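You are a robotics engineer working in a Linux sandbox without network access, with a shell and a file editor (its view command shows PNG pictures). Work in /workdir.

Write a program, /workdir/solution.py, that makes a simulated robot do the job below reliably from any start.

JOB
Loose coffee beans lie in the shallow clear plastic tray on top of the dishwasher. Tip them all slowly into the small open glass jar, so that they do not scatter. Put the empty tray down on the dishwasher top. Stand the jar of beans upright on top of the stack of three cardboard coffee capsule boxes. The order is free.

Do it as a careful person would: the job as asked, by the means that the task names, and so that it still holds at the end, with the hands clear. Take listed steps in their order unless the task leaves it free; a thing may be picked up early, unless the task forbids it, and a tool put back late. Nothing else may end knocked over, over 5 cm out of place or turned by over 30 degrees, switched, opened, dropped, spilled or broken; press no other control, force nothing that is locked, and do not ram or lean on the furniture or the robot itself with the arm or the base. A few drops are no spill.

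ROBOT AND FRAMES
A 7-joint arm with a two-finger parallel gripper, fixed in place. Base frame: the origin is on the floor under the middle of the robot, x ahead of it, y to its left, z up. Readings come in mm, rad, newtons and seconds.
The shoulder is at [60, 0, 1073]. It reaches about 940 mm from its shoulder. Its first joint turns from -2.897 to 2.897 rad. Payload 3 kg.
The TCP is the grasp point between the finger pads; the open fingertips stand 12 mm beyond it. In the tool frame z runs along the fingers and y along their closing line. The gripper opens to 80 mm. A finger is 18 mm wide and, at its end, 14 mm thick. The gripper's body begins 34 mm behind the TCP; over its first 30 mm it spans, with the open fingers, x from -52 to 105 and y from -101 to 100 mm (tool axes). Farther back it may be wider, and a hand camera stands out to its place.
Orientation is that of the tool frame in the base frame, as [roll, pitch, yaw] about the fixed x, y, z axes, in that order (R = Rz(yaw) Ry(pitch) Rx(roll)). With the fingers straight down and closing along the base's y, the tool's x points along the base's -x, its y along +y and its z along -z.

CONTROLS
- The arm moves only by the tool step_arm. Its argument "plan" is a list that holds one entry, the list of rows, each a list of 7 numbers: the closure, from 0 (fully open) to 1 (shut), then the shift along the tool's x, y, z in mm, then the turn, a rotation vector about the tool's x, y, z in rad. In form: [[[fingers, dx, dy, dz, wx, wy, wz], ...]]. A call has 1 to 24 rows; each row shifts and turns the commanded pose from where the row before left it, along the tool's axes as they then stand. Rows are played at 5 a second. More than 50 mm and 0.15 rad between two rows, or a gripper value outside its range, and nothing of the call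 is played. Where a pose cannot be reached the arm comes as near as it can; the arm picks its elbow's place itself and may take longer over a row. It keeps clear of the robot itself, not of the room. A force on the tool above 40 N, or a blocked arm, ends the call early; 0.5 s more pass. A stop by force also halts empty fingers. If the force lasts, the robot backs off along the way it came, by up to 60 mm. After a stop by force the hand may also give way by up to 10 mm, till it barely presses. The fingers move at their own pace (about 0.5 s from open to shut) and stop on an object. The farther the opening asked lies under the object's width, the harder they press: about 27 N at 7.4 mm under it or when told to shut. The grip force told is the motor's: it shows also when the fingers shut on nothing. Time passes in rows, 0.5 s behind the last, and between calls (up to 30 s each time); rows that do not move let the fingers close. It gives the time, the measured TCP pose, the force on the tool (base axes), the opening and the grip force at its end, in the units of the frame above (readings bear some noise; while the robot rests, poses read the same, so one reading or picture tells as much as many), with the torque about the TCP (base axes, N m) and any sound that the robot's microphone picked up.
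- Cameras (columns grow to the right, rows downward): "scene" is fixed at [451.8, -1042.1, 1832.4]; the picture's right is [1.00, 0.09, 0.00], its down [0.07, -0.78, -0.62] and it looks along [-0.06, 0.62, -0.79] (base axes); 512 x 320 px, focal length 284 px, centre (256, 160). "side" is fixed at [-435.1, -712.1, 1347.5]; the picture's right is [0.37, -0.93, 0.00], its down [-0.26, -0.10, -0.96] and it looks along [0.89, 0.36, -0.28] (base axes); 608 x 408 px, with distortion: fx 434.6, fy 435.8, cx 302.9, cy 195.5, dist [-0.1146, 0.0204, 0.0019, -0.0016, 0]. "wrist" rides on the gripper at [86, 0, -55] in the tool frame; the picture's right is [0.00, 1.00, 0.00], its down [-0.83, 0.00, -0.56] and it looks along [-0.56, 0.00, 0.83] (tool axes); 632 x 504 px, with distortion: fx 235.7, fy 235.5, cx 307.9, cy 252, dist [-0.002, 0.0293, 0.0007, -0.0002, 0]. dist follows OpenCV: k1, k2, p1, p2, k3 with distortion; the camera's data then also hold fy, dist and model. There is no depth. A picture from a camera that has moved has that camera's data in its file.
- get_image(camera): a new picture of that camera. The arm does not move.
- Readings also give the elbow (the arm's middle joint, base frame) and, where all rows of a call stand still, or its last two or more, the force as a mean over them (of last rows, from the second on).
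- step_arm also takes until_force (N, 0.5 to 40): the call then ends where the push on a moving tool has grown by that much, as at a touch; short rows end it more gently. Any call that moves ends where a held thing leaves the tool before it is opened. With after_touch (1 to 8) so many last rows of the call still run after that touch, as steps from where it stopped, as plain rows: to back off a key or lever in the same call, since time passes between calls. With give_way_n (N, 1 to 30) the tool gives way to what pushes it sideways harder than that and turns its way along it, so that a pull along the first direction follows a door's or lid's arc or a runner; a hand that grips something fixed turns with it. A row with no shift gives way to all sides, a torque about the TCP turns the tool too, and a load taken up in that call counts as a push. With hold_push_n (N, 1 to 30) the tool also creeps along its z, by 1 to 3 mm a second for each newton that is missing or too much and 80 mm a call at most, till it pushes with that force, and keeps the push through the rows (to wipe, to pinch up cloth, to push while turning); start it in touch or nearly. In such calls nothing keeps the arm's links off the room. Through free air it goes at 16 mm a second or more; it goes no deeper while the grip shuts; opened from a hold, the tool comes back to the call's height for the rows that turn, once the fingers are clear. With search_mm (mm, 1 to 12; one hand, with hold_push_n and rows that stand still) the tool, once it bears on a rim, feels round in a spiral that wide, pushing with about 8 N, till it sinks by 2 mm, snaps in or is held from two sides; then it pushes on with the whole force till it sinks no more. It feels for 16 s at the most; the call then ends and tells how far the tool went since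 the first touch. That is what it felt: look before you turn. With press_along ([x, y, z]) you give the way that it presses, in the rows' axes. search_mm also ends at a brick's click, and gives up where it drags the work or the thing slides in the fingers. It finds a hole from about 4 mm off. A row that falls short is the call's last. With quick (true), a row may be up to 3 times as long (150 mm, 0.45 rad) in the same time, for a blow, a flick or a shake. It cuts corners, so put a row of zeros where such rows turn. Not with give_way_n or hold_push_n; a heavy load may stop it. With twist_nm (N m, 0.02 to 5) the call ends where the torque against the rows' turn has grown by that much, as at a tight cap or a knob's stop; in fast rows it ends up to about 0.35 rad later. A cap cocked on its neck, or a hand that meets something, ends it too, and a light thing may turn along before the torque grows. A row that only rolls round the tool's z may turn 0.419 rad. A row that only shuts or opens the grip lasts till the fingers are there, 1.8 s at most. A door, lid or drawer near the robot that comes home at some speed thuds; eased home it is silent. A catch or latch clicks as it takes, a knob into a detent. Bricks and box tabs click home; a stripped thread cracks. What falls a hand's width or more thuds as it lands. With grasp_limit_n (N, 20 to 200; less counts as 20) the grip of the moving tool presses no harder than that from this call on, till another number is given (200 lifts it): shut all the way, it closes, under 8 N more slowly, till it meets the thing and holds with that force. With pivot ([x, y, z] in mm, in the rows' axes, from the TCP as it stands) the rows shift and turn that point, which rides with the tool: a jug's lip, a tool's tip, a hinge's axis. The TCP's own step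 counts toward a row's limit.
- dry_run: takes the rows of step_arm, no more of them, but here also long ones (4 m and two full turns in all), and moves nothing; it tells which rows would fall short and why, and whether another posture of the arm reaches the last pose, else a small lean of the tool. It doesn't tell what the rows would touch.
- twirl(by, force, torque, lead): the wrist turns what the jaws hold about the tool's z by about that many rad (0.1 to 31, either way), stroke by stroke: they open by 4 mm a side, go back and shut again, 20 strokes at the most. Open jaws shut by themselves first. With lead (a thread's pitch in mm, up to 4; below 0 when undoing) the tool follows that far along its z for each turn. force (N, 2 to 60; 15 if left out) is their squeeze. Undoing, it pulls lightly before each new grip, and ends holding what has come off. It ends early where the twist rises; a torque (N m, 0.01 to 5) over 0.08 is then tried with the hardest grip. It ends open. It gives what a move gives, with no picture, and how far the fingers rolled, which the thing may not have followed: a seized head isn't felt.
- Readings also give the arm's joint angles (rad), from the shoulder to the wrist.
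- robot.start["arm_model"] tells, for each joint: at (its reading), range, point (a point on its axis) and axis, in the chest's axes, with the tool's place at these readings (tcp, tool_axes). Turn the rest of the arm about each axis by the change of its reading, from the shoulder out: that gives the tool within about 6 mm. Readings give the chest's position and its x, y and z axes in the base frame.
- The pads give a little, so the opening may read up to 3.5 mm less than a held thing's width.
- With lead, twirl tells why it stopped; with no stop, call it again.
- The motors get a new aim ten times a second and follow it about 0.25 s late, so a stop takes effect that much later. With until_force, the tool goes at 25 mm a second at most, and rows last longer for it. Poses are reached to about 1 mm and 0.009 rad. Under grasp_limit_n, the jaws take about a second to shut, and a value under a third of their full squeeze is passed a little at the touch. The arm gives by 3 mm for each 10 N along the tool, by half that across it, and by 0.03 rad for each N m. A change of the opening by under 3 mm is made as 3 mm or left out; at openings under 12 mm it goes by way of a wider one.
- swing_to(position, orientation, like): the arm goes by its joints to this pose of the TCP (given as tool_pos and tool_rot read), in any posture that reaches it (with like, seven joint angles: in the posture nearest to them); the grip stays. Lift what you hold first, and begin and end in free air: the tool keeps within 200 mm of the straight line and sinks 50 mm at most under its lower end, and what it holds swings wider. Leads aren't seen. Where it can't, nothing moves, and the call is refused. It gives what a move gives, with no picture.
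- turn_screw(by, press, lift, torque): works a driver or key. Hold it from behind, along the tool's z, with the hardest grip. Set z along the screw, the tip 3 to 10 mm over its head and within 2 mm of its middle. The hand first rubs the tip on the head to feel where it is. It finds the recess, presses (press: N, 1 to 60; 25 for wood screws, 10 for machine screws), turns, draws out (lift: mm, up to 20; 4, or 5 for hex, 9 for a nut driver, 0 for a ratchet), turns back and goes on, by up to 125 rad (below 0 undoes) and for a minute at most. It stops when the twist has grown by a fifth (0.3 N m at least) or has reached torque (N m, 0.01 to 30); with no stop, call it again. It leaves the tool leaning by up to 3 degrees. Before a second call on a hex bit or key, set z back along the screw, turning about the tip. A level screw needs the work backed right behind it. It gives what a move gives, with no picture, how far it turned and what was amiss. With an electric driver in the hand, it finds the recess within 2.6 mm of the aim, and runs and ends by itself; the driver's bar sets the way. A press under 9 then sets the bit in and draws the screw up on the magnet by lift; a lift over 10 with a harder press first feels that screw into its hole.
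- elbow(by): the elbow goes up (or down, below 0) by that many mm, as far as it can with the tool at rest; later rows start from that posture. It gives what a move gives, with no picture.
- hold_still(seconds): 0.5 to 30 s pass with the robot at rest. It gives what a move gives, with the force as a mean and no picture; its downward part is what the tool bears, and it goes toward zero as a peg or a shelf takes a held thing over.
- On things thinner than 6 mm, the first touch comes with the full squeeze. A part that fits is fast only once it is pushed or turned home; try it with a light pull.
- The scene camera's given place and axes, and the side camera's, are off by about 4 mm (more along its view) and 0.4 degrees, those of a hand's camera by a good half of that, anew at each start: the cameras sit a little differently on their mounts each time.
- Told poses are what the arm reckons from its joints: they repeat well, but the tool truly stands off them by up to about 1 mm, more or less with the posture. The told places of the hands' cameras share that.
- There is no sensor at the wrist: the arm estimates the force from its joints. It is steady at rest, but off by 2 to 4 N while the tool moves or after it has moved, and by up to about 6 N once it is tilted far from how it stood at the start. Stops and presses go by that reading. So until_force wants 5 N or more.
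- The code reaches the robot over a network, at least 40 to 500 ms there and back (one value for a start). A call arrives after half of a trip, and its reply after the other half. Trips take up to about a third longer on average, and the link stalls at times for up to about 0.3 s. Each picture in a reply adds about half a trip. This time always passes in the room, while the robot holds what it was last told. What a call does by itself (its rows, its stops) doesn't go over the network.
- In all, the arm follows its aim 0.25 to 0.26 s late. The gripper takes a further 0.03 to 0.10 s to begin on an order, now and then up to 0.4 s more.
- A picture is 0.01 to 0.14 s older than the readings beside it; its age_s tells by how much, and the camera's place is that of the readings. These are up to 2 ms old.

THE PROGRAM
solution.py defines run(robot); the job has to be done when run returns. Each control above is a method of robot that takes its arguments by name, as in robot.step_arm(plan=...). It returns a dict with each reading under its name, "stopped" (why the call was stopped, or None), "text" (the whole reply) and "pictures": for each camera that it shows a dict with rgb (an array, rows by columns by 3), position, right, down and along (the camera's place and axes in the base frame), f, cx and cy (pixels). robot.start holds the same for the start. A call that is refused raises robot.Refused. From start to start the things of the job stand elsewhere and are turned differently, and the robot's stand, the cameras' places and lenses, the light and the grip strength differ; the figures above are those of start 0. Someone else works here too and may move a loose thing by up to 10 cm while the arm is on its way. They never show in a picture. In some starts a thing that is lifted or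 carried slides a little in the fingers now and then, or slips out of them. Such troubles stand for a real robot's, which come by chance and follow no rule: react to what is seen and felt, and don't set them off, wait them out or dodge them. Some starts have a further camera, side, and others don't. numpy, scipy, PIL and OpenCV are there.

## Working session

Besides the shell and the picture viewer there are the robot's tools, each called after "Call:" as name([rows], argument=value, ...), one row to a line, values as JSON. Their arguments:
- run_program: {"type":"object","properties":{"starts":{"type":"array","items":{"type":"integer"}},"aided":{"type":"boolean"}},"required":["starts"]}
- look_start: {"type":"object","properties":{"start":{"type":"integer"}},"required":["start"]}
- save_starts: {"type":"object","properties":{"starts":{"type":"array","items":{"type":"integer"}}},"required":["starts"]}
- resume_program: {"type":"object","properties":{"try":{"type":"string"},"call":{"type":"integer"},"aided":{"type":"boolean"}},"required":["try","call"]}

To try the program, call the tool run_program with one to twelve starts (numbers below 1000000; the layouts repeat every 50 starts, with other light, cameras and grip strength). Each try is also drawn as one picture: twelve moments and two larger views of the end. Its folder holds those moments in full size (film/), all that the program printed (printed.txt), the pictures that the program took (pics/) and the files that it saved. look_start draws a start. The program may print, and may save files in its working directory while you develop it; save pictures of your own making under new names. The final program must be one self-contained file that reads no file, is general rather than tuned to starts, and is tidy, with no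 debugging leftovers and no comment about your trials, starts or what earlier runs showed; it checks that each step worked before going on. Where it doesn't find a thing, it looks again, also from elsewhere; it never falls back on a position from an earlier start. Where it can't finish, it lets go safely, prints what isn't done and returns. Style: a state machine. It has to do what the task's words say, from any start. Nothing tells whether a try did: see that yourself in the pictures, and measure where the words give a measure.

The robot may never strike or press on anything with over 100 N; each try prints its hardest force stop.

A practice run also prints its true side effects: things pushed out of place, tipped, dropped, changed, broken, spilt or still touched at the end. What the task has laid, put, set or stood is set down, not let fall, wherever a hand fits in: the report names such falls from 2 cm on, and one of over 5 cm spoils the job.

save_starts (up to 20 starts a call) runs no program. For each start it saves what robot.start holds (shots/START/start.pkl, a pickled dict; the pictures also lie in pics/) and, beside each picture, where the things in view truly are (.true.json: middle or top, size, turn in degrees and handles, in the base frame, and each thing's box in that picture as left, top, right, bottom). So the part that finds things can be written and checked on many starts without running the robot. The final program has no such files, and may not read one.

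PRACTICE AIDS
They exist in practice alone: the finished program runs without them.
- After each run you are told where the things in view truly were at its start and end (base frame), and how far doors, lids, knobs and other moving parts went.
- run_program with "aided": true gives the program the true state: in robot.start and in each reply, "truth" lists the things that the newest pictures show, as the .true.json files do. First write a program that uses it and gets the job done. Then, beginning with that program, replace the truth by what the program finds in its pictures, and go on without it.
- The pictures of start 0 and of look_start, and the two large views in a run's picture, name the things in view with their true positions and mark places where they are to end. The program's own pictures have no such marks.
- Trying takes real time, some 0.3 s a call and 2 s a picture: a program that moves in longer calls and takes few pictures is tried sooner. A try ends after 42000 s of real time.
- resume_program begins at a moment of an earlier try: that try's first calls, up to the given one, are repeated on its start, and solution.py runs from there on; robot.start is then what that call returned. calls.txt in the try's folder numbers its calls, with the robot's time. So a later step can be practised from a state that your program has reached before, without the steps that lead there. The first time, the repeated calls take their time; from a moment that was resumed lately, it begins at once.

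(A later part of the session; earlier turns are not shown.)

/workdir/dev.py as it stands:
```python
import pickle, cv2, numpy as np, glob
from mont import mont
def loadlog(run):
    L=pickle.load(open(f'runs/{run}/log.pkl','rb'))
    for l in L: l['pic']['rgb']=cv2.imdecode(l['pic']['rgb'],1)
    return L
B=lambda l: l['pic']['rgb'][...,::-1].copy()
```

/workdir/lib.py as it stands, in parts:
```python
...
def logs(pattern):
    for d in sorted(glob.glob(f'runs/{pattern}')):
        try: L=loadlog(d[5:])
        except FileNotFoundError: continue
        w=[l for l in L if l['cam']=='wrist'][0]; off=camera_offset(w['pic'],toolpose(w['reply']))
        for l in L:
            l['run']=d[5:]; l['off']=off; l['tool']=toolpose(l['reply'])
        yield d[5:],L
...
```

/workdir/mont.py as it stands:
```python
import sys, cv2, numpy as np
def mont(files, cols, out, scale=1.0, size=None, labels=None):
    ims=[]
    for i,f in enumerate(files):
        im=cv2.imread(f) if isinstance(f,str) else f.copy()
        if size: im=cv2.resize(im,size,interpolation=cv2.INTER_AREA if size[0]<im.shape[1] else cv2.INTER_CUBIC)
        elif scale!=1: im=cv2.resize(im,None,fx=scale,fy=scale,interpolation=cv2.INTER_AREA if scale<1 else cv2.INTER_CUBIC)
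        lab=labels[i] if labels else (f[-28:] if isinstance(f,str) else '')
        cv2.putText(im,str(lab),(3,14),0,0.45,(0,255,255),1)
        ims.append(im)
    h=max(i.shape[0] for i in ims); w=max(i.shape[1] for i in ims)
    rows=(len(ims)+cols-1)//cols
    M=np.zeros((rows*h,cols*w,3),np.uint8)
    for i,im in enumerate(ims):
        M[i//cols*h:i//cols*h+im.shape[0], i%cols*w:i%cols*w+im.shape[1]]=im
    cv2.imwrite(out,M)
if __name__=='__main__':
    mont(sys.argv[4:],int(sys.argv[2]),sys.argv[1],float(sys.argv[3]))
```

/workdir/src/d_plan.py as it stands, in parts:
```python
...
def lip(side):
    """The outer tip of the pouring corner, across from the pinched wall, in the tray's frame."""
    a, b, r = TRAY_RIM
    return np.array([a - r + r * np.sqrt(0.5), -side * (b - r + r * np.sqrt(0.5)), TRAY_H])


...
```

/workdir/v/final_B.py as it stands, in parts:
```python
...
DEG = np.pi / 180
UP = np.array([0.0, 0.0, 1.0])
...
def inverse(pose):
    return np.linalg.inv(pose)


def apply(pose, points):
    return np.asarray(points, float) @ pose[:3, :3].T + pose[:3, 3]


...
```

View /workdir/v/a.png

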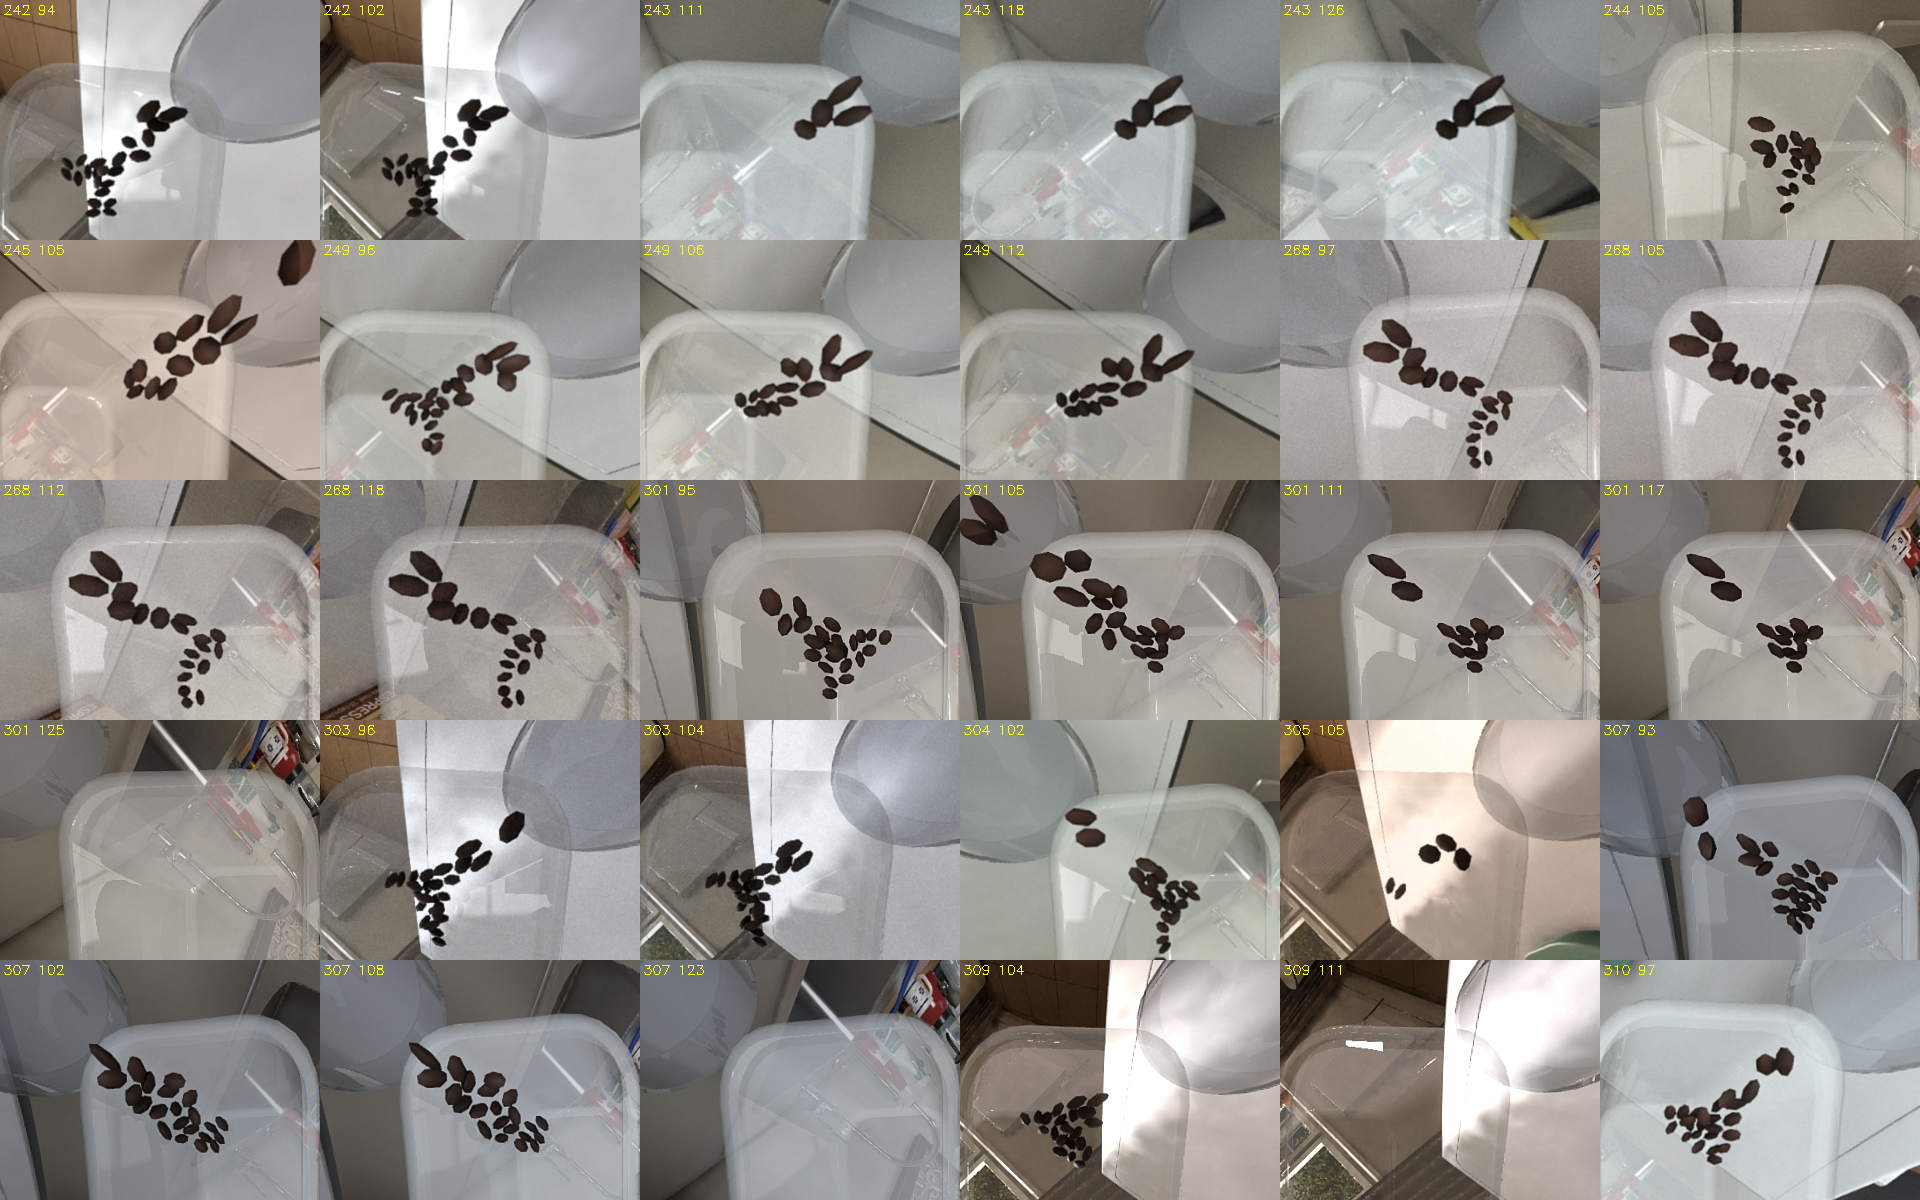

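```bash
cd /workdir && cat > t_lip2.py <<'E'
from lib import *
R=[]
for pat in ('023_*','027_*'):
  for run,L in logs(pat):
    for l in L:
        if l['name'].startswith(('pour104','pour110')) and l['cam']=='wrist' and 'food box' in l['truth']:
            tray=l['tool']@inverse(l['grip']); t=l['truth']['food box']; way=tray[:3,2]*[1,1,0]; way/=np.linalg.norm(way); lat=np.cross(UP,way)
            d=np.array(t['centre'])-apply(tray,[0,0,30]); side=np.sign(l['grip'][1,3]); lp=apply(tray,lip(side)); j=np.array(l['truth']['yoghurt jar']['centre'])
            e=lp+d-j; R.append([d@way,d@lat,d[2],e@way,e@lat*side,e[2]-35,t['tilt']-np.arccos(tray[2,2])/DEG])
R=np.array(R); print('true-est centre along,lat,z | lip along, lat, height | tilt err'); print(len(R)); print(R.mean(0)); print(R.std(0)); print(R.min(0)); print(R.max(0)); print(l['truth']['yoghurt jar'],l['truth']['food box'])
E
python3 t_lip2.py
```

```text
true-est centre along,lat,z | lip along, lat, height | tilt err
34
[ 0.72 -0.04  0.9  -7.24 -0.42  3.93  0.14]
[1.9  0.92 1.05 2.23 1.09 0.96 0.81]
[ -2.39  -2.2   -1.97 -11.7   -2.53   1.82  -1.66]
[ 4.96  1.74  3.26 -1.88  1.3   6.86  1.3 ]
{'name': 'yoghurt jar', 'centre': [772.0, -267.0, 1152.0], 'size': [60.0, 60.0, 70.0], 'yaw': 100.0, 'tilt': 0, 'foot_top_z': [1117.0, 1187.0]} {'name': 'food box', 'centre': [396.0, -593.0, 880.0], 'size': [162.0, 90.0, 61.0], 'yaw': 91.0, 'tilt': 0, 'foot_top_z': [850.0, 911.0]}
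```

```bash
cd /workdir && cat build.sh && wc -l src/*.py
```

```text
#!/bin/bash
# build.sh final | log | help
cd /workdir; cat src/a_head.py src/b_kin.py src/e_see.py src/c_arm.py src/d_plan.py src/f_job.py > solution.py
[ "$1" = log ] && { cat dev_hook.py; echo "HELP=False"; } >> solution.py
[ "$1" = help ] && { cat dev_hook.py; echo "HELP=True"; } >> solution.py
[ -n "$2" ] && echo "$2" >> solution.py
python3 -c "import solution" && wc -l solution.py
  117 src/a_head.py
  187 src/b_kin.py
   82 src/c_arm.py
  209 src/d_plan.py
  423 src/e_see.py
  523 src/f_job.py
 1541 total
```

```bash
cd /workdir && cat src/d_plan.py
```

```text
# ---------------------------------------------------------------- planning

AMPLE = 1.4             # a margin beyond this is no better
LOW, HIGH = 22.0, 88.0  # carrying heights: just off the top, and over the jar
OVER_STACK = 40.0       # the jar's foot passes this far over the stack
HOVER = 65.0            # the hand looks from this far over a grip
FULL_TILT = 124 * DEG


def pinch(side):
    """The tool's pose in the tray's frame: on a long wall, with the camera over the pouring (+x) end."""
    return shift(-25, side * 40.0, TRAY_H - 12) @ hand(0, 30 * DEG, -side * TRAY_TAPER)


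def clasp(pitch):
    """The tool's pose in the jar's frame: as deep over the jar as the palm allows."""
    ahead = 3 + 4.6 * pitch
    height = JAR_H - (32 + ahead - JAR_MOUTH_R * np.sin(pitch)) / np.cos(pitch)
    return shift(0, 0, height) @ hand(0, pitch) @ shift(0, 0, -ahead)


def lip(side):
    """The outer tip of the pouring corner, across from the pinched wall, in the tray's frame."""
    a, b, r = TRAY_RIM
    return np.array([a - r + r * np.sqrt(0.5), -side * (b - r + r * np.sqrt(0.5)), TRAY_H])


def tipped(jar, way, side, tilt):
    """The tray's pose when tipped by tilt toward the heading way, its lip drawing up to the jar's mouth."""
    near = np.clip((tilt / DEG - 10) / 60, 0, 1)
    height = np.interp(tilt / DEG, (0, 45, 75), (LOW + TRAY_H, JAR_H + 16, JAR_H + 3))
    return (flat(*jar[:2, 3], way, jar[2, 3]) @ shift(-62 + 54 * near, 0, height)
            @ turn("y", tilt) @ turn("z", side * 45 * DEG) @ shift(-lip(side)))


def glide(start, end, spin, z, via=None, count=10):
    """Upright poses at height z from over start to over end, turning by spin, bent through via."""
    a, b = start[:2, 3], end[:2, 3]
    pull = (a + b) / 2 if via is None else 2 * via[:2, 3] - (a + b) / 2
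    return [flat(*((1 - t) ** 2 * a + 2 * t * (1 - t) * pull + t * t * b), heading(start) + spin * t, z)
            for t in np.linspace(0, 1, count)]


def spins(start, end):
    """The turns about the vertical that lead from start to end."""
    short = wrap(heading(end) - heading(start))
    return [s for s in (short, short - np.sign(short) * 2 * np.pi) if abs(s) < 4.6]


def smooth(poses, step, swing):
    return [p for a, b in zip(poses, poses[1:]) for p in between(a, b, step, swing)]


def tray_ways(room, start, end, things):
    """Ways to carry the tray level from start to end: (poses, margin, cost), the clear ones only."""
    vias = [None] + [room.spot(u, v) for u in (60, 150) for v in (-60, 60)] + [room.spot(190, 150)]
    ways, costs = [], []
    for spin in spins(start, end):
        for via in vias:
            for height in (LOW, HIGH):
                way = glide(start, end, spin, TOP_Z + height, via, 12)
                length = np.linalg.norm(np.diff([p[:2, 3] for p in way], axis=0), axis=1).sum()
                ways.append([start] + way + [end])
                costs.append(0.3 * (height == HIGH) + 0.04 * abs(spin) + length / 3000)
    ways = np.array(ways)
    margin = room.load_ease(ways[:, 2:-2], TRAY_BALLS, [*things, stack_block(room.stack)])
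    depth = apply(inverse(room.top), ways[:, :, :3, 3])[..., 0].min(axis=1)
    costs = np.array(costs) + np.clip(50 - depth, 0, 60) / 100
    return [(w, m, c) for w, m, c in zip(ways, margin, costs) if m > 0.4]


def ranked(room, plans, things, q=None):
    """The plans that the arm can follow, best first. Without the posture q, they begin over the thing."""
    plans = [p for p in plans if p["margin"] > 0.2]
    if not plans:
        return []
    for plan in plans:
        over = shift(0, 0, HOVER * (q is None)) @ plan["start"]
        plan["path"] = np.concatenate([[over], plan["carry"], *plan.get("tilts", ())]) @ plan["grip"]
    for plan, margin, postures in zip(plans, *room.ease([p["path"] for p in plans], q, things)):
        plan["margin"] = min(plan["margin"], margin)
        awkward = 2 * max(0, 0.6 - plan["margin"]) + 0.7 * max(0, np.abs(postures[:, 2]).max() - 0.6)
        plan["worth"] = min(plan["margin"], AMPLE) - awkward - plan["cost"]
        plan["posture"] = postures[0]
    return sorted((p for p in plans if p["margin"] > 0.2), key=lambda p: -p["worth"])


def alike(plan, other):
    """Whether two plans begin and end with much the same poses of the tool."""
    return all(np.dot(apart(plan["path"][k], other["path"][k]), (1, 100)) < 35 for k in (0, -1))


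def pour_plans(room, jar, tray):
    """Ranked plans to take the tray, bring it to the jar and tip it."""
    ways = heading(room.top) + np.arange(-180, 180, 10) * DEG
    block = [jar_block(jar)]
    plans = []
    for side in (1, -1):
        grip = pinch(side)
        pours = np.array([[tipped(jar, way, side, t) for t in np.linspace(0, FULL_TILT, 7)] for way in ways])
        margin = np.minimum(room.ease(pours @ grip, things=block)[0],
                            room.load_ease(pours, TRAY_BALLS, [stack_block(room.stack)]))
        for start in (tray, tray @ turn("z", np.pi)):
            if room.ease([[shift(0, 0, HOVER) @ start @ grip, start @ grip]], things=block)[0][0] < 0.2:
                continue
            for k in np.argsort(-margin)[:7]:
                if margin[k] > 0.2:
                    plans += [dict(start=start, side=side, grip=grip, way=ways[k], carry=carry, tilts=[pours[k, 1:]],
                                   margin=min(clear + 0.5, margin[k] + 0.3), cost=cost)
                              for carry, clear, cost in tray_ways(room, start, pours[k, 0], block)]
    return ranked(room, plans, block)


def jar_ways(room, start, end):
    """Ways to carry the jar upright from start to end: (poses, cost). It stays low for as long as it can."""
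    ways = []
    for spin in spins(start, end):
        cost = 0.12 * abs(spin)
        if end[2, 3] > TOP_Z + HIGH:
            for foot, extra in ((room.spot(230, 185), 0.0), (room.spot(150, 150), 0.15), (start, 0.3)):
                low = glide(start, foot, 0.0, TOP_Z + LOW, count=6)
                high = glide(low[-1], end, 0.0, end[2, 3] + OVER_STACK, count=5)
                way = [start, *low, *np.linspace(low[-1], high[0], 5)[1:-1], *high, end]
                for turning in ((1, 6), (7, 13)):
                    shares = np.interp(range(len(way)), turning, (0, 1))
                    ways.append(([pose @ turn("z", spin * t) for pose, t in zip(way, shares)], cost + extra))
        else:
            for via in (None, room.spot(60, 0), room.spot(160, 0), room.spot(160, 120)):
                for height in (LOW, HIGH):
                    ways.append(([start, *glide(start, end, spin, TOP_Z + height, via), end],
                                 cost + 0.3 * (height == HIGH) + 0.1 * (via is not None)))
    return ways


def jar_plans(room, jar, goal, things):
    """Ranked plans to take the jar and stand it at goal, on the dishwasher or on the stack."""
    yaws = np.arange(0, 360, 15) * DEG
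    starts, ends = (np.array([flat(*place[:2, 3], yaw, place[2, 3]) for yaw in yaws]) for place in (jar, goal))
    plans = []
    for pitch in np.array([0, 5, 10, 18, 25, 32]) * DEG:
        grip = clasp(pitch)
        first, last = (room.ease(np.stack([shift(0, 0, over) @ places @ grip, places @ grip], axis=1),
                                 None, things, OPEN_HAND_BALLS)[0]
                       for places, over in ((starts, HOVER), (ends, OVER_STACK)))
        margins = np.minimum(first[:, None], last)
        worth = np.minimum(margins, 1.0) - 0.12 * np.abs(wrap(yaws[:, None] - yaws))
        for i, j in zip(*np.unravel_index(np.argsort(-worth, axis=None)[:48], worth.shape)):
            if margins[i, j] > 0.2:
                plans += [dict(start=starts[i], grip=grip, carry=np.array(carry), margin=margins[i, j],
                               cost=cost + 2.0 * pitch) for carry, cost in jar_ways(room, starts[i], ends[j])]
    if plans:
        clear = room.load_ease([p["carry"][1:-1] for p in plans], JAR_BALLS, [*things, stack_block(room.stack)])
        for plan, free in zip(plans, clear):
            plan["margin"] = min(plan["margin"], free + 0.8 * (free > 0.4))
    return ranked(room, plans, things)


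def raised(tilt):
    """A fallen jar's turn about its middle that lifts its mouth by tilt."""
    return shift(0, 0, JAR_R) @ turn("y", -tilt) @ shift(0, 0, -JAR_R)


def fallen_plans(room, fallen, things):
    """Ranked plans to stand a fallen jar up, then those that only lay it where there is room for that."""
    rests = np.array([room.spot(110, v, yaw * DEG) for v in (190, 100, 0, -100) for yaw in range(0, 360, 30)])
    spill = fallen @ shift(JAR_H, 0, 0), np.array([35, 35, 30])
    rests = rests[block_gap(carried(rests, FALLEN_BALLS), [*things, spill]) > 15]
    side_grip = LYING @ shift(0, 0, 40) @ hand(0, 65 * DEG) @ shift(0, 0, -5)
    standing = np.array([shift(0, 0, z) @ raised(t * DEG) for z, t in ((LOW, 45), (LOW, 68), (LOW, 90), (5, 90))])
    ease = room.ease(rests[:, None] @ np.concatenate([[np.eye(4)], standing]) @ side_grip, None, things)[0]
    rests = rests[np.argsort(-ease)[:10]]
    top_grips = [shift(0, 0, JAR_R) @ hand(yaw * DEG, pitch * DEG) @ shift(0, 0, -3 - 0.3 * pitch)
                 for yaw in (0, 180) for pitch in (0, 20)]
    end_grips = [shift(0, 0, JAR_R) @ hand(yaw * DEG, pitch * DEG) @ shift(0, 0, -23)
                 for yaw in (90, -90) for pitch in (-20, 0, 20, 35)]
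    found = []
    for grips, ending in (([side_grip], standing), (top_grips, [np.eye(4)]), (end_grips, [np.eye(4)])):
        plans = []
        for rest in rests:
            for way, cost in jar_ways(room, fallen, rest):
                carry = np.array([*way[:2], *(way[1:-1] @ raised(20 * DEG)), *(rest @ ending)])
                clear = room.load_ease([carry[3:-1]], FALLEN_BALLS, things)[0]
                plans += [dict(start=fallen, grip=grip, carry=carry, margin=clear + 1.5, cost=cost) for grip in grips]
        found += ranked(room, plans, things)
    return found


def tray_rests(room, here, grip, spot, things, q=None):
    """Ranked plans to carry the tray from here to a free place, leaving a jar's room from the spot to the stack."""
    lane = np.array(glide(spot, room.spot(230, 185), 0.0, TOP_Z, count=6))
    rests = np.array([room.spot(u, v, yaw * DEG) for u in (105, 130) for v in (-170, -100, -30, 50, 180)
                      for yaw in range(0, 360, 30)])
    reach = room.ease(np.stack([rests @ grip, shift(0, 0, HOVER) @ rests @ grip], axis=1), None, things)[0]
    plans = []
    for rest in rests[reach > 0.5]:
        gaps = block_gap(carried(lane, JAR_BALLS), [tray_block(rest)])
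        if gaps[0] > 30 and room.load_ease([[rest]], TRAY_BALLS)[0] > 1.5:
            crowding = np.clip(100 - gaps[0], 0, 70) / 100 + np.clip(60 - gaps.min(), 0, 60) / 50
            plans += [dict(start=here, grip=grip, carry=carry, margin=clear, cost=cost + crowding)
                      for carry, clear, cost in tray_ways(room, here, rest, things)]
    return ranked(room, sorted(plans, key=lambda p: p["cost"])[:300], things, q)


def pouring_spots(room, tray):
    """Places on the dishwasher top where the jar may stand for the pouring."""
    spots = np.array([room.spot(u, v) for u in (75, 110, 150) for v in (215, 170, 120, 60)])
    return spots[block_gap(carried(spots, JAR_BALLS), [tray_block(tray)]) > 45]
```

```bash
cd /workdir && cat src/f_job.py
```

```text
# ---------------------------------------------------------------- the job

@dataclass(eq=False)
class Kind:
    """What sets the tray and the jar apart in handling."""
    name: str
    lines: list         # how it shows from afar
    edges: list         # how it shows from close by
    balls: np.ndarray
    block: object
    floor: tuple        # half length and width of the patch where beans may lie
    opening: float      # of the fingers on their way to it
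    squeeze: float      # the opening asked for to hold it
    spin: float         # how far its heading may be off
    sag: float          # how far it may tilt over the pads
    swings: np.ndarray  # how it may turn between them


TRAY = Kind("tray", TRAY_LINES, TRAY_EDGES, TRAY_BALLS, tray_block, (68, 33), 40.0, 2.0,
            8 * DEG, 6 * DEG, np.arange(-15, 16, 3) * DEG)
JAR = Kind("jar", JAR_LINES, JAR_EDGES, JAR_BALLS, jar_block, (20, 20), 80.0, 55.0,
           0.0, 0.0, np.zeros(1))
FALLEN = Kind("fallen jar", FALLEN_LINES, FALLEN_EDGES, FALLEN_BALLS, fallen_block, (20, 20), 80.0, 55.0,
              12 * DEG, 0.0, np.arange(-15, 16, 5) * DEG)

SETBACKS = 14
POURS = 3
SWEEPS = 5
SURVEY_SPOTS = ((150, 130), (130, -120), (240, 200), (90, 0), (220, -60))
SWEEP_SPOTS = ((320, 220), (200, 230), (90, 300), (90, 140), (130, 0), (110, -150))
# Steps of the tipping: up to which tilt, degrees a row, and the least score that the jar must then show with.
TILT_STEPS = ((25, 3.0, 0.52), (50, 3.0, None), (70, 3.0, 0.5), (84, 1.5, 0.35), (96, 0.7, None),
              (104, 0.7, None), (110, 0.7, None), (116, 0.7, None), (124, 1.0, None))


class Job:
    """The state machine. Each state is a method that returns the next state, or None at the end."""

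    def __init__(self, robot):
        self.arm = Arm(robot)
        self.kin = Kinematics(robot.start)
        self.room = None
        self.stack_seen = False
        self.places = {}        # where the tray and the jar are known to stand
        self.hints = {}         # where to look for them first
        self.has_beans = {}
        self.strays = []        # beans seen outside the tray and the jar
        self.pours = 0
        self.sweeps = 0
        self.jar_moves = 0
        self.jar_raised = False
        self.stacked = False
        self.plan = None
        self.ruled_out = []     # plans that the arm could not follow
        self.load = None        # the kind of thing in the fingers
        self.grip = None        # the tool's pose in that thing's frame
        self.trail = []         # the poses that it has been carried through

    def run(self):
        state, setbacks = self.decide, 0
        while state:
            try:
                state = state()
            except (Stuck, self.arm.robot.Refused) as trouble:
                print(f"{state.__name__}: {trouble}")
                setbacks += 1
                self.let_go()
                state = self.decide if setbacks < SETBACKS and not self.load else None
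        if self.has_beans.get(TRAY, True) or not self.has_beans.get(JAR) or self.strays:
            print("not done: the beans are not all in the jar")
        if self.load:
            print(f"not done: the {self.load.name} is not put down")
        if TRAY not in self.places:
            print("not done: the tray is not seen standing on the dishwasher top")
        if not self.stacked:
            print("not done: the jar is not on the stack")

    # ---- states

    def decide(self):
        if self.room is None:
            return self.find_room
        if self.jar_raised and JAR not in self.places:
            return self.inspect
        if len(self.places) < 2:
            return self.survey
        if self.stacked:
            return self.find_strays
        if FALLEN in self.places:
            return self.plan_righting
        emptied = not self.has_beans[TRAY] and (self.has_beans[JAR] or self.pours)
        if not emptied and self.pours < POURS:
            return self.plan_pouring
        return self.plan_stacking if self.stack_seen else self.find_stack

    def find_room(self):
        top, score = find_top([self.arm.look(), *self.arm.look_round()])
        if score < 4:
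            self.arm.line(turn("z", -0.3) @ self.arm.pose)
            raise Stuck("the dishwasher is not in sight")
        self.room = Room(self.kin, top)
        top, score = fit_top([self.view(self.room.spot(150, 0), 500)], top)
        self.room = Room(self.kin, top) if score > 0.35 else None
        if self.room is None:
            raise Stuck("the edges of the dishwasher top are not where they seemed")
        return self.decide

    def find_stack(self):
        for offset in ((-110, 0, 0), (-170, -60, 0), (-80, 60, 0)):
            picture = self.view(self.room.stack @ shift(offset), 260)
            chart = Chart(self.room.stack, (-200, 160, -180, 180), 3.0)
            score, stack = locate([picture], BOX_LINES, chart, np.arange(-44, 45, 4) * DEG)[0]
            if score > 0.4:
                self.room.stack, self.stack_seen = stack, True
                return self.decide
        raise Stuck("the stack of boxes is not in sight")

    def survey(self):
        for kind in (TRAY, JAR):
            if kind in self.hints and kind not in self.places:
                self.confirm(kind, [self.hints[kind]])
        chart, pictures = Chart(self.room.top, (-80, 460, -380, 380), 2.0), []
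        for spot in SURVEY_SPOTS:
            if len(self.places) == 2:
                break
            pictures = pictures[-1:] + [self.view(self.room.spot(*spot), 370)]
            for kind, yaws in ((TRAY, np.arange(0, 180, 4) * DEG), (JAR, np.zeros(1))):
                if kind not in self.places and len(pictures) == 2:
                    self.confirm(kind, [pose for _, pose in locate(pictures, kind.lines, chart, yaws, 5)])
        if TRAY not in self.places:
            raise Stuck("the tray is not found")
        return self.decide if JAR in self.places else self.find_fallen_jar

    def find_fallen_jar(self):
        pictures = [self.view(self.room.spot(*spot), 370) for spot in SURVEY_SPOTS[:3]]
        chart = Chart(self.room.top, (-20, 460, -330, 470), 2.0)
        for _, pose in locate(pictures, FALLEN.lines, chart, np.arange(0, 180, 15) * DEG, 8):
            if not self.has_room(FALLEN, pose):
                continue
            pose, score = refit(self.view(pose, 240), FALLEN.edges, pose, 14, 90 * DEG)
            if score > 0.6:
                self.places[FALLEN] = pose
                pictures = [self.view(pose @ shift(x, 0, 0), 175) for x in (-35, 0, 35)]
                fits = [climb(lambda poses: np.mean([agreement(p, FALLEN.edges, poses) for p in pictures], axis=0),
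                              pose @ turn("z", flip), (8, 8, 0, 0, 0, 10 * DEG), 7, 3) for flip in (0, np.pi)]
                self.places[FALLEN] = max(fits, key=lambda fit: fit[1])[0]
                return self.decide
        raise Stuck("the jar is not found")

    def plan_righting(self):
        plans = self.untried(fallen_plans(self.room, self.places[FALLEN], self.obstacles(but=FALLEN)))
        if not plans:
            self.ruled_out = []
            raise Stuck("there is no way to take the fallen jar")
        self.plan = plans[0]
        return self.right_jar

    def right_jar(self):
        self.move(FALLEN)
        return self.decide

    def plan_pouring(self):
        tray, jar = self.places[TRAY], self.places[JAR]
        here = self.untried(pour_plans(self.room, jar, tray))
        if (not here or here[0]["margin"] < 0.75) and self.jar_moves < 3:
            spots = pouring_spots(self.room, tray)
            options = [(self.untried(pour_plans(self.room, spot, tray)), spot) for spot in spots]
            for worth, spot in sorted(((p[0]["worth"], s) for p, s in options if p), key=lambda o: -o[0]):
                if here and worth < here[0]["worth"] + 0.2:
                    break
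                moves = self.untried(jar_plans(self.room, jar, spot, [tray_block(tray)]))
                if moves:
                    self.plan = moves[0]
                    return self.move_jar
        if not here:
            self.ruled_out = []
            raise Stuck("there is no way to pour from here")
        self.plan = here[0]
        return self.fetch_tray

    def move_jar(self):
        self.move(JAR)
        self.jar_moves += 1
        return self.decide

    def fetch_tray(self):
        self.pick_up(TRAY)
        self.carry(self.plan["carry"][1:])
        return self.pour

    def pour(self):
        way, side, last = self.plan["way"], self.plan["side"], 0.0
        for tilt, rate, least in TILT_STEPS:
            tilts = np.linspace(last, tilt, int(np.ceil((tilt - last) / rate)) + 1)[1:] * DEG
            picture = self.advance([tipped(self.places[JAR], way, side, t) for t in tilts])
            last = tilt
            if least:
                jar, score = refit(picture, JAR.edges, self.places[JAR], 10, least=0.2)
                if score < least:
                    raise Stuck("the jar is not before the tray's corner")
                if apart(jar, self.places[JAR])[0] > 5 and score > 0.55:
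                    self.places[JAR] = self.hints[JAR] = jar
        self.pours += 1
        return self.put_tray_down

    def put_tray_down(self):
        way, side, jar = self.plan["way"], self.plan["side"], self.places[JAR]
        self.advance([tipped(jar, way, side, t) for t in np.linspace(FULL_TILT, 0, 25)[1:]])
        plans = tray_rests(self.room, self.trail[-1], self.grip, jar, [jar_block(jar)], self.arm.joints)
        rest = next((plan for plan in plans[:20] if self.arm.reaches(plan["path"])), None)
        if rest is None:
            raise Stuck("there is no free place for the tray within reach")
        self.carry(rest["carry"][1:-1])
        self.set_down(rest["carry"][-1])
        self.places = {}
        return self.survey

    def plan_stacking(self):
        goal = self.room.stack @ shift(-18, 0, 0)
        plans = self.untried(jar_plans(self.room, self.places[JAR], goal, [tray_block(self.places[TRAY])]))
        if not plans:
            self.ruled_out = []
            raise Stuck("there is no way to bring the jar to the stack")
        self.plan = plans[0]
        return self.stack_jar

    def stack_jar(self):
        self.pick_up(JAR)
        self.carry(self.plan["carry"][1:-1])
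        self.jar_raised = True
        self.set_down(self.plan["carry"][-1])
        return self.inspect

    def inspect(self):
        self.places = {JAR: self.hints[JAR]}
        for offset in ((-150, 0, 0), (-110, 60, 0)):
            picture = self.view(self.room.stack @ shift(offset), 260)
            self.places[JAR], score = refit(picture, JAR.edges, self.room.stack, 36)
            if score > 0.5:
                self.stacked = True
                return self.decide
        self.stacked = self.jar_raised = self.stack_seen = False
        raise Stuck("the jar does not stand on the stack")

    def find_strays(self):
        self.sweeps += 1
        pictures = [self.view(self.room.spot(*spot), 260) for spot in SWEEP_SPOTS]
        pictures += [self.view(shift(bean), 220) for bean in stray_beans(pictures, self.room, 1)[:4]]
        self.strays = stray_beans(pictures, self.room, 2)
        return self.fetch_strays if self.strays and self.sweeps < SWEEPS else None

    def fetch_strays(self):
        following = None
        for bean in self.strays:
            if self.pinch_bean(bean):
                self.drop_bean()
                following = self.inspect
        return following or self.plan_clearing

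    def plan_clearing(self):
        tray = self.places[TRAY]
        beside = [bean for bean in self.strays if block_gap(np.array([[[*bean, 0]]]), [tray_block(tray)])[0] < 50]
        if not beside or self.has_beans[TRAY]:
            return None
        plans = self.untried([plan for side in (1, -1) for start in (tray, tray @ turn("z", np.pi))
                              for plan in tray_rests(self.room, start, pinch(side), shift(beside[0]), [])])
        if not plans:
            raise Stuck("there is no way to move the tray from the stray beans")
        self.plan = max(plans, key=lambda plan: plan["worth"])
        return self.move_tray

    def move_tray(self):
        self.move(TRAY)
        return self.find_strays

    def untried(self, plans):
        return [plan for plan in plans if not any(alike(plan, other) for other in self.ruled_out)]

    # ---- moving the empty hand

    def obstacles(self, but=None):
        return [kind.block(pose) for kind, pose in self.places.items() if kind is not but]

    def clearance(self, paths, q):
        return self.room.ease(paths, q, self.obstacles(), OPEN_HAND_BALLS, joints=False)[0].min()

    def route(self, goal, posture, by_joints):
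        """Stages (pose, posture) that lead the empty hand toward the goal, over the things that are in the way.

        Unless it goes by its joints, the arm has to follow them with an elbow of its own choice.
        There are no stages where no way is clear.
        """
        arm, best, least = self.arm, [], min(0.15, self.clearance([[self.arm.pose]], self.arm.joints) - 0.1)
        for height in (0, 180, 260, 350, 430):
            first, last = (shift(0, 0, max(0, TOP_Z + height - p[2, 3])) @ p for p in (arm.pose, goal))
            a = self.kin.solve(first[None], arm.joints[None], 20, relax=False)[0][0]
            b = self.kin.solve(last[None], posture[None], 20)[0][0]
            postures = np.linspace(a, b, int(np.abs(b - a).max() / 0.12) + 2)
            poses = self.kin.forward(postures)[0]
            legs = [between(*ends, 40, 0.13) for ends in zip([arm.pose, *poses], [*poses, goal])]
            path, seeds = np.concatenate(legs), np.repeat([*postures, posture], [len(leg) for leg in legs], axis=0)
            margin = self.clearance(path[:, None], seeds) if by_joints else self.clearance([path], arm.joints)
            if margin > least:
                best, least = list(zip(poses, postures)), margin + 0.1
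            if margin > 0.8:
                break
        return best

    def travel(self, goal, posture, twist=0.45):
        """Bring the empty hand to the goal. If it falls short or a joint ends over twist off, go by the joints."""
        arm = self.arm
        stages = self.route(goal, posture, by_joints=False)
        if stages:
            path = smooth([arm.pose, *(pose for pose, _ in stages), goal], 40, 0.13)
            arrived = arm.play(path)
            if arm.in_touch():
                k = int(np.argmin([np.dot(apart(pose, arm.pose), (1, 100)) for pose in path]))
                arm.play(path[max(0, k - 3):k][::-1])
                raise Stuck("the hand met something on its way")
            if arrived and np.abs(arm.joints - posture).max() < twist:
                return
        stages = self.route(goal, posture, by_joints=True)
        if not stages:
            raise Stuck("there is no clear way for the hand")
        arm.line(stages[0][0])
        if arm.in_touch() or not (all(arm.swing(*stage) for stage in stages[:0:-4][::-1]) and arm.line(goal)):
            raise Stuck("the arm did not get to its goal")

    def approach(self, place, point, pitches, rise=0.0, balls=OPEN_HAND_BALLS):
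        """Travel to rise over the handiest pose that has this point of the tool at the place, and give that pose.

        Gives None where the hand has no room.
        """
        yaws, pitches = (grid.ravel() * DEG for grid in np.meshgrid(np.arange(0, 360, 15), pitches))
        poses = np.array([shift(place) @ hand(yaw, pitch) @ shift(-point) for yaw, pitch in zip(yaws, pitches)])
        paths = np.stack([shift(0, 0, height) @ poses for height in sorted({rise, 0.0}, reverse=True)], axis=1)
        margin, q = self.room.ease(paths, None, self.obstacles(), balls)
        effort = 0.1 * np.abs(q[:, 0] - self.arm.joints).sum(axis=1) + 1.5 * pitches
        k = np.argmax(np.where(margin > 0.6, np.minimum(margin, AMPLE) - effort, -np.inf))
        if margin[k] <= 0.6:
            return None
        self.travel(paths[k, 0], q[k, 0])
        return poses[k]

    def view(self, place, distance):
        """A picture of the place from above; from farther up where the hand has no room."""
        for height in (distance, distance + 70, distance + 150):
            if self.approach(place[:3, 3] + height * UP, EYE, (20, 35)) is not None:
                return self.arm.look()
        raise Stuck("there is no room for the hand to look from")

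    def has_room(self, kind, pose):
        """Whether a thing could be at the pose, on the dishwasher top or on the counter beside it."""
        gap = block_gap(carried(pose[None], kind.balls), self.room.appliances + self.obstacles())[0]
        return self.room.inside(pose, SINK_EDGE) > 0 and pose[2, 3] < TOP_Z + 1 and gap > -25

    def confirm(self, kind, candidates):
        """Look closely at the likely places of a thing till it is seen at one, and note whether it holds beans."""
        for pose in candidates:
            if not self.has_room(kind, pose):
                continue
            picture = self.view(pose, 240)
            pose, score = refit(picture, kind.edges, pose, 10, kind.spin)
            if score > 0.58:
                self.places[kind] = self.hints[kind] = pose
                self.has_beans[kind] = len(beans_on(picture, pose, *kind.floor)) > 0
                return

    # ---- handling

    def move(self, kind):
        self.pick_up(kind)
        self.carry(self.plan["carry"][1:-1])
        self.set_down(self.plan["carry"][-1])

    def pick_up(self, kind):
        arm, pose, grip = self.arm, self.plan["start"], self.plan["grip"]
        arm.closure = 1 - kind.opening / 80
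        try:
            self.travel(shift(0, 0, HOVER) @ pose @ grip, self.plan["posture"], twist=0.12)
        except Stuck:
            self.ruled_out.append(self.plan)
            raise
        for look in range(5):
            seen, score = refit(arm.look(), kind.edges, pose, 12, kind.spin)
            moved, pose = apart(seen, pose)[0], seen
            if score < 0.53 or look == 4:
                raise Stuck(f"the {kind.name} is no longer where it was")
            if look and moved < 2:
                break
            arm.line(shift(0, 0, HOVER) @ pose @ grip)
        self.places[kind] = self.hints[kind] = pose
        if not arm.reaches(self.plan["path"]):
            self.ruled_out.append(self.plan)
            raise Stuck(f"the arm cannot carry the {kind.name} that way")
        if not arm.line(pose @ grip, step=13, until_force=12):
            self.ruled_out.append(self.plan)
            raise Stuck(f"the hand met something on its way down to the {kind.name}")
        seen, score = refit(arm.look(), kind.edges, pose, 8, kind.spin / 2)
        if score < 0.42 or apart(seen, pose)[0] > 5:
            raise Stuck(f"the {kind.name} moved under the hand")
        arm.open_to(kind.squeeze)
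        if not arm.holds():
            raise Stuck(f"the fingers missed the {kind.name}")
        self.load, self.grip, self.trail = kind, grip, [pose]
        del self.places[kind]
        self.advance(between(pose, shift(0, 0, LOW) @ pose, 8, 1))

    def carry(self, poses):
        poses = smooth([self.trail[-1], *poses], 20, 0.08)
        for part in np.array_split(np.array(poses), 1 + len(poses) // 10):
            self.advance(part)

    def advance(self, poses):
        """Move the held thing through the poses, then check that it is still held as it was."""
        arm, kind = self.arm, self.load
        arrived = arm.play([pose @ self.grip for pose in poses])
        here = arm.pose @ inverse(self.grip)
        self.trail += list(poses[:1 + np.argmin([np.dot(apart(p, here), (1, 100)) for p in poses])])
        picture = self.check_grip()
        slide, swing = apart(self.grip, self.plan["grip"])
        if (slide > 8 or swing > 6 * DEG + kind.sag * 1.5) and self.trail[-1][2, 3] < TOP_Z + 200:
            raise Stuck(f"the {kind.name} slid in the fingers")
        if not arrived:
            self.ruled_out.append(self.plan)
            raise Stuck(f"the arm was stopped while carrying the {kind.name}")
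        return picture

    def check_grip(self):
        """See how the held thing sits in the fingers now."""
        arm, kind = self.arm, self.load
        if not arm.holds():
            self.load = None
            raise Stuck(f"the {kind.name} slipped out of the fingers")
        picture = arm.look()
        if kind is not FALLEN:
            self.grip = inverse(fit_held(picture, kind, arm.pose, self.grip)[0]) @ arm.pose
        return picture

    def set_down(self, pose):
        """Lower the held thing until it stands at the pose, open the fingers and lift them off."""
        arm, kind = self.arm, self.load
        on_stack = pose[2, 3] > TOP_Z + HIGH
        for _ in range(5):
            goal = pose @ self.grip
            near = shift(0, 0, np.clip(arm.pose[2, 3] - goal[2, 3], 0, 6)) @ goal
            below = shift(0, 0, -14 if on_stack else -5) @ goal
            untouched = arm.play(between(arm.pose, near, 5, 0.03) + between(near, below, 2, 1), until_force=6)
            if untouched and on_stack:
                raise Stuck(f"nothing bears the {kind.name}")
            self.check_grip()
            height = (arm.pose @ inverse(self.grip))[2, 3] - pose[2, 3]
            if height < 4:
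                break
        if height > 12:
            raise Stuck(f"the {kind.name} does not come down")
        self.load = None
        self.release(kind.opening)
        if kind is FALLEN and pose[2, 2] < 0.5:
            kind, pose = JAR, pose @ LYING
        seen, score = refit(arm.look(), kind.edges, pose, 12, kind.spin)
        self.hints[kind] = seen
        if score < 0.53:
            raise Stuck(f"the {kind.name} does not stand where it was put")
        self.places[kind] = seen

    def release(self, opening):
        self.arm.open_to(max(opening, self.arm.gap))
        self.arm.line(shift(0, 0, HOVER) @ self.arm.pose, step=15)

    def pinch_bean(self, bean):
        """Take a bean with the fingertips, lightly. True if it has left the top."""
        arm = self.arm
        arm.closure = 0.75
        pose = self.approach(np.r_[bean[:2], TOP_Z], TIPS, (0,), HOVER, PINCH_BALLS)
        beans = [] if pose is None else beans_on(arm.look(), flat(*bean[:2]), 12, 12)
        if len(beans) == 0:
            return False
        pose[:2, 3] = min(beans, key=lambda other: np.linalg.norm(other - bean))[:2]
        if arm.line(shift(0, 0, 12) @ pose, step=13, until_force=12):
            arm.line(shift(0, 0, -3) @ pose, step=1.5, until_force=6)
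            arm.line(shift(0, 0, 0.7) @ arm.pose)
            arm.open_to(4)
        arm.line(shift(0, 0, HOVER) @ pose, step=15)
        return len(beans_on(arm.look(), flat(*pose[:2, 3]), 5, 5)) == 0

    def drop_bean(self):
        """Let the held bean go just over the jar's mouth."""
        arm, jar = self.arm, self.places[JAR]
        pose = self.approach(jar[:3, 3] + (JAR_H + 7) * UP, TIPS, (0, 15, 30), HOVER / 2, PINCH_BALLS)
        seen, score = refit(arm.look(), JAR.edges, jar, 10)
        if pose is None or score < 0.45:
            raise Stuck("the bean cannot be brought to the jar")
        arm.line(shift(seen[:3, 3] - jar[:3, 3]) @ pose, step=8)
        self.release(20)

    def let_go(self):
        """After a setback: take what is held back to a free place, set it down and clear the hand."""
        for _ in range(3):
            try:
                if self.load:
                    way = [self.arm.pose @ inverse(self.grip), *self.trail[::-1]]
                    way = way[:1 + next((k for k, pose in enumerate(way) if self.can_rest(pose)), len(way))]
                    self.arm.play([pose @ self.grip for pose in smooth(way, 20, 0.07)])
                    self.trail, self.jar_raised = self.trail[:len(self.trail) + 1 - len(way)], self.stacked
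                    self.set_down(flat(*way[-1][:2, 3], heading(way[-1])))
                elif self.arm.pose[2, 3] < TOP_Z + 100:
                    self.release(40)
                break
            except (Stuck, self.arm.robot.Refused) as trouble:
                print(f"let_go: {trouble}")
        self.places = {}

    def can_rest(self, pose):
        rest = flat(*pose[:2, 3], heading(pose))
        return (pose[2, 2] > np.cos(12 * DEG) and pose[2, 3] < TOP_Z + HIGH + 10 and self.room.inside(rest) > 45
                and self.room.load_ease([[rest]], self.load.balls, self.obstacles())[0] > 0.6)


def run(robot):
    Job(robot).run()
```

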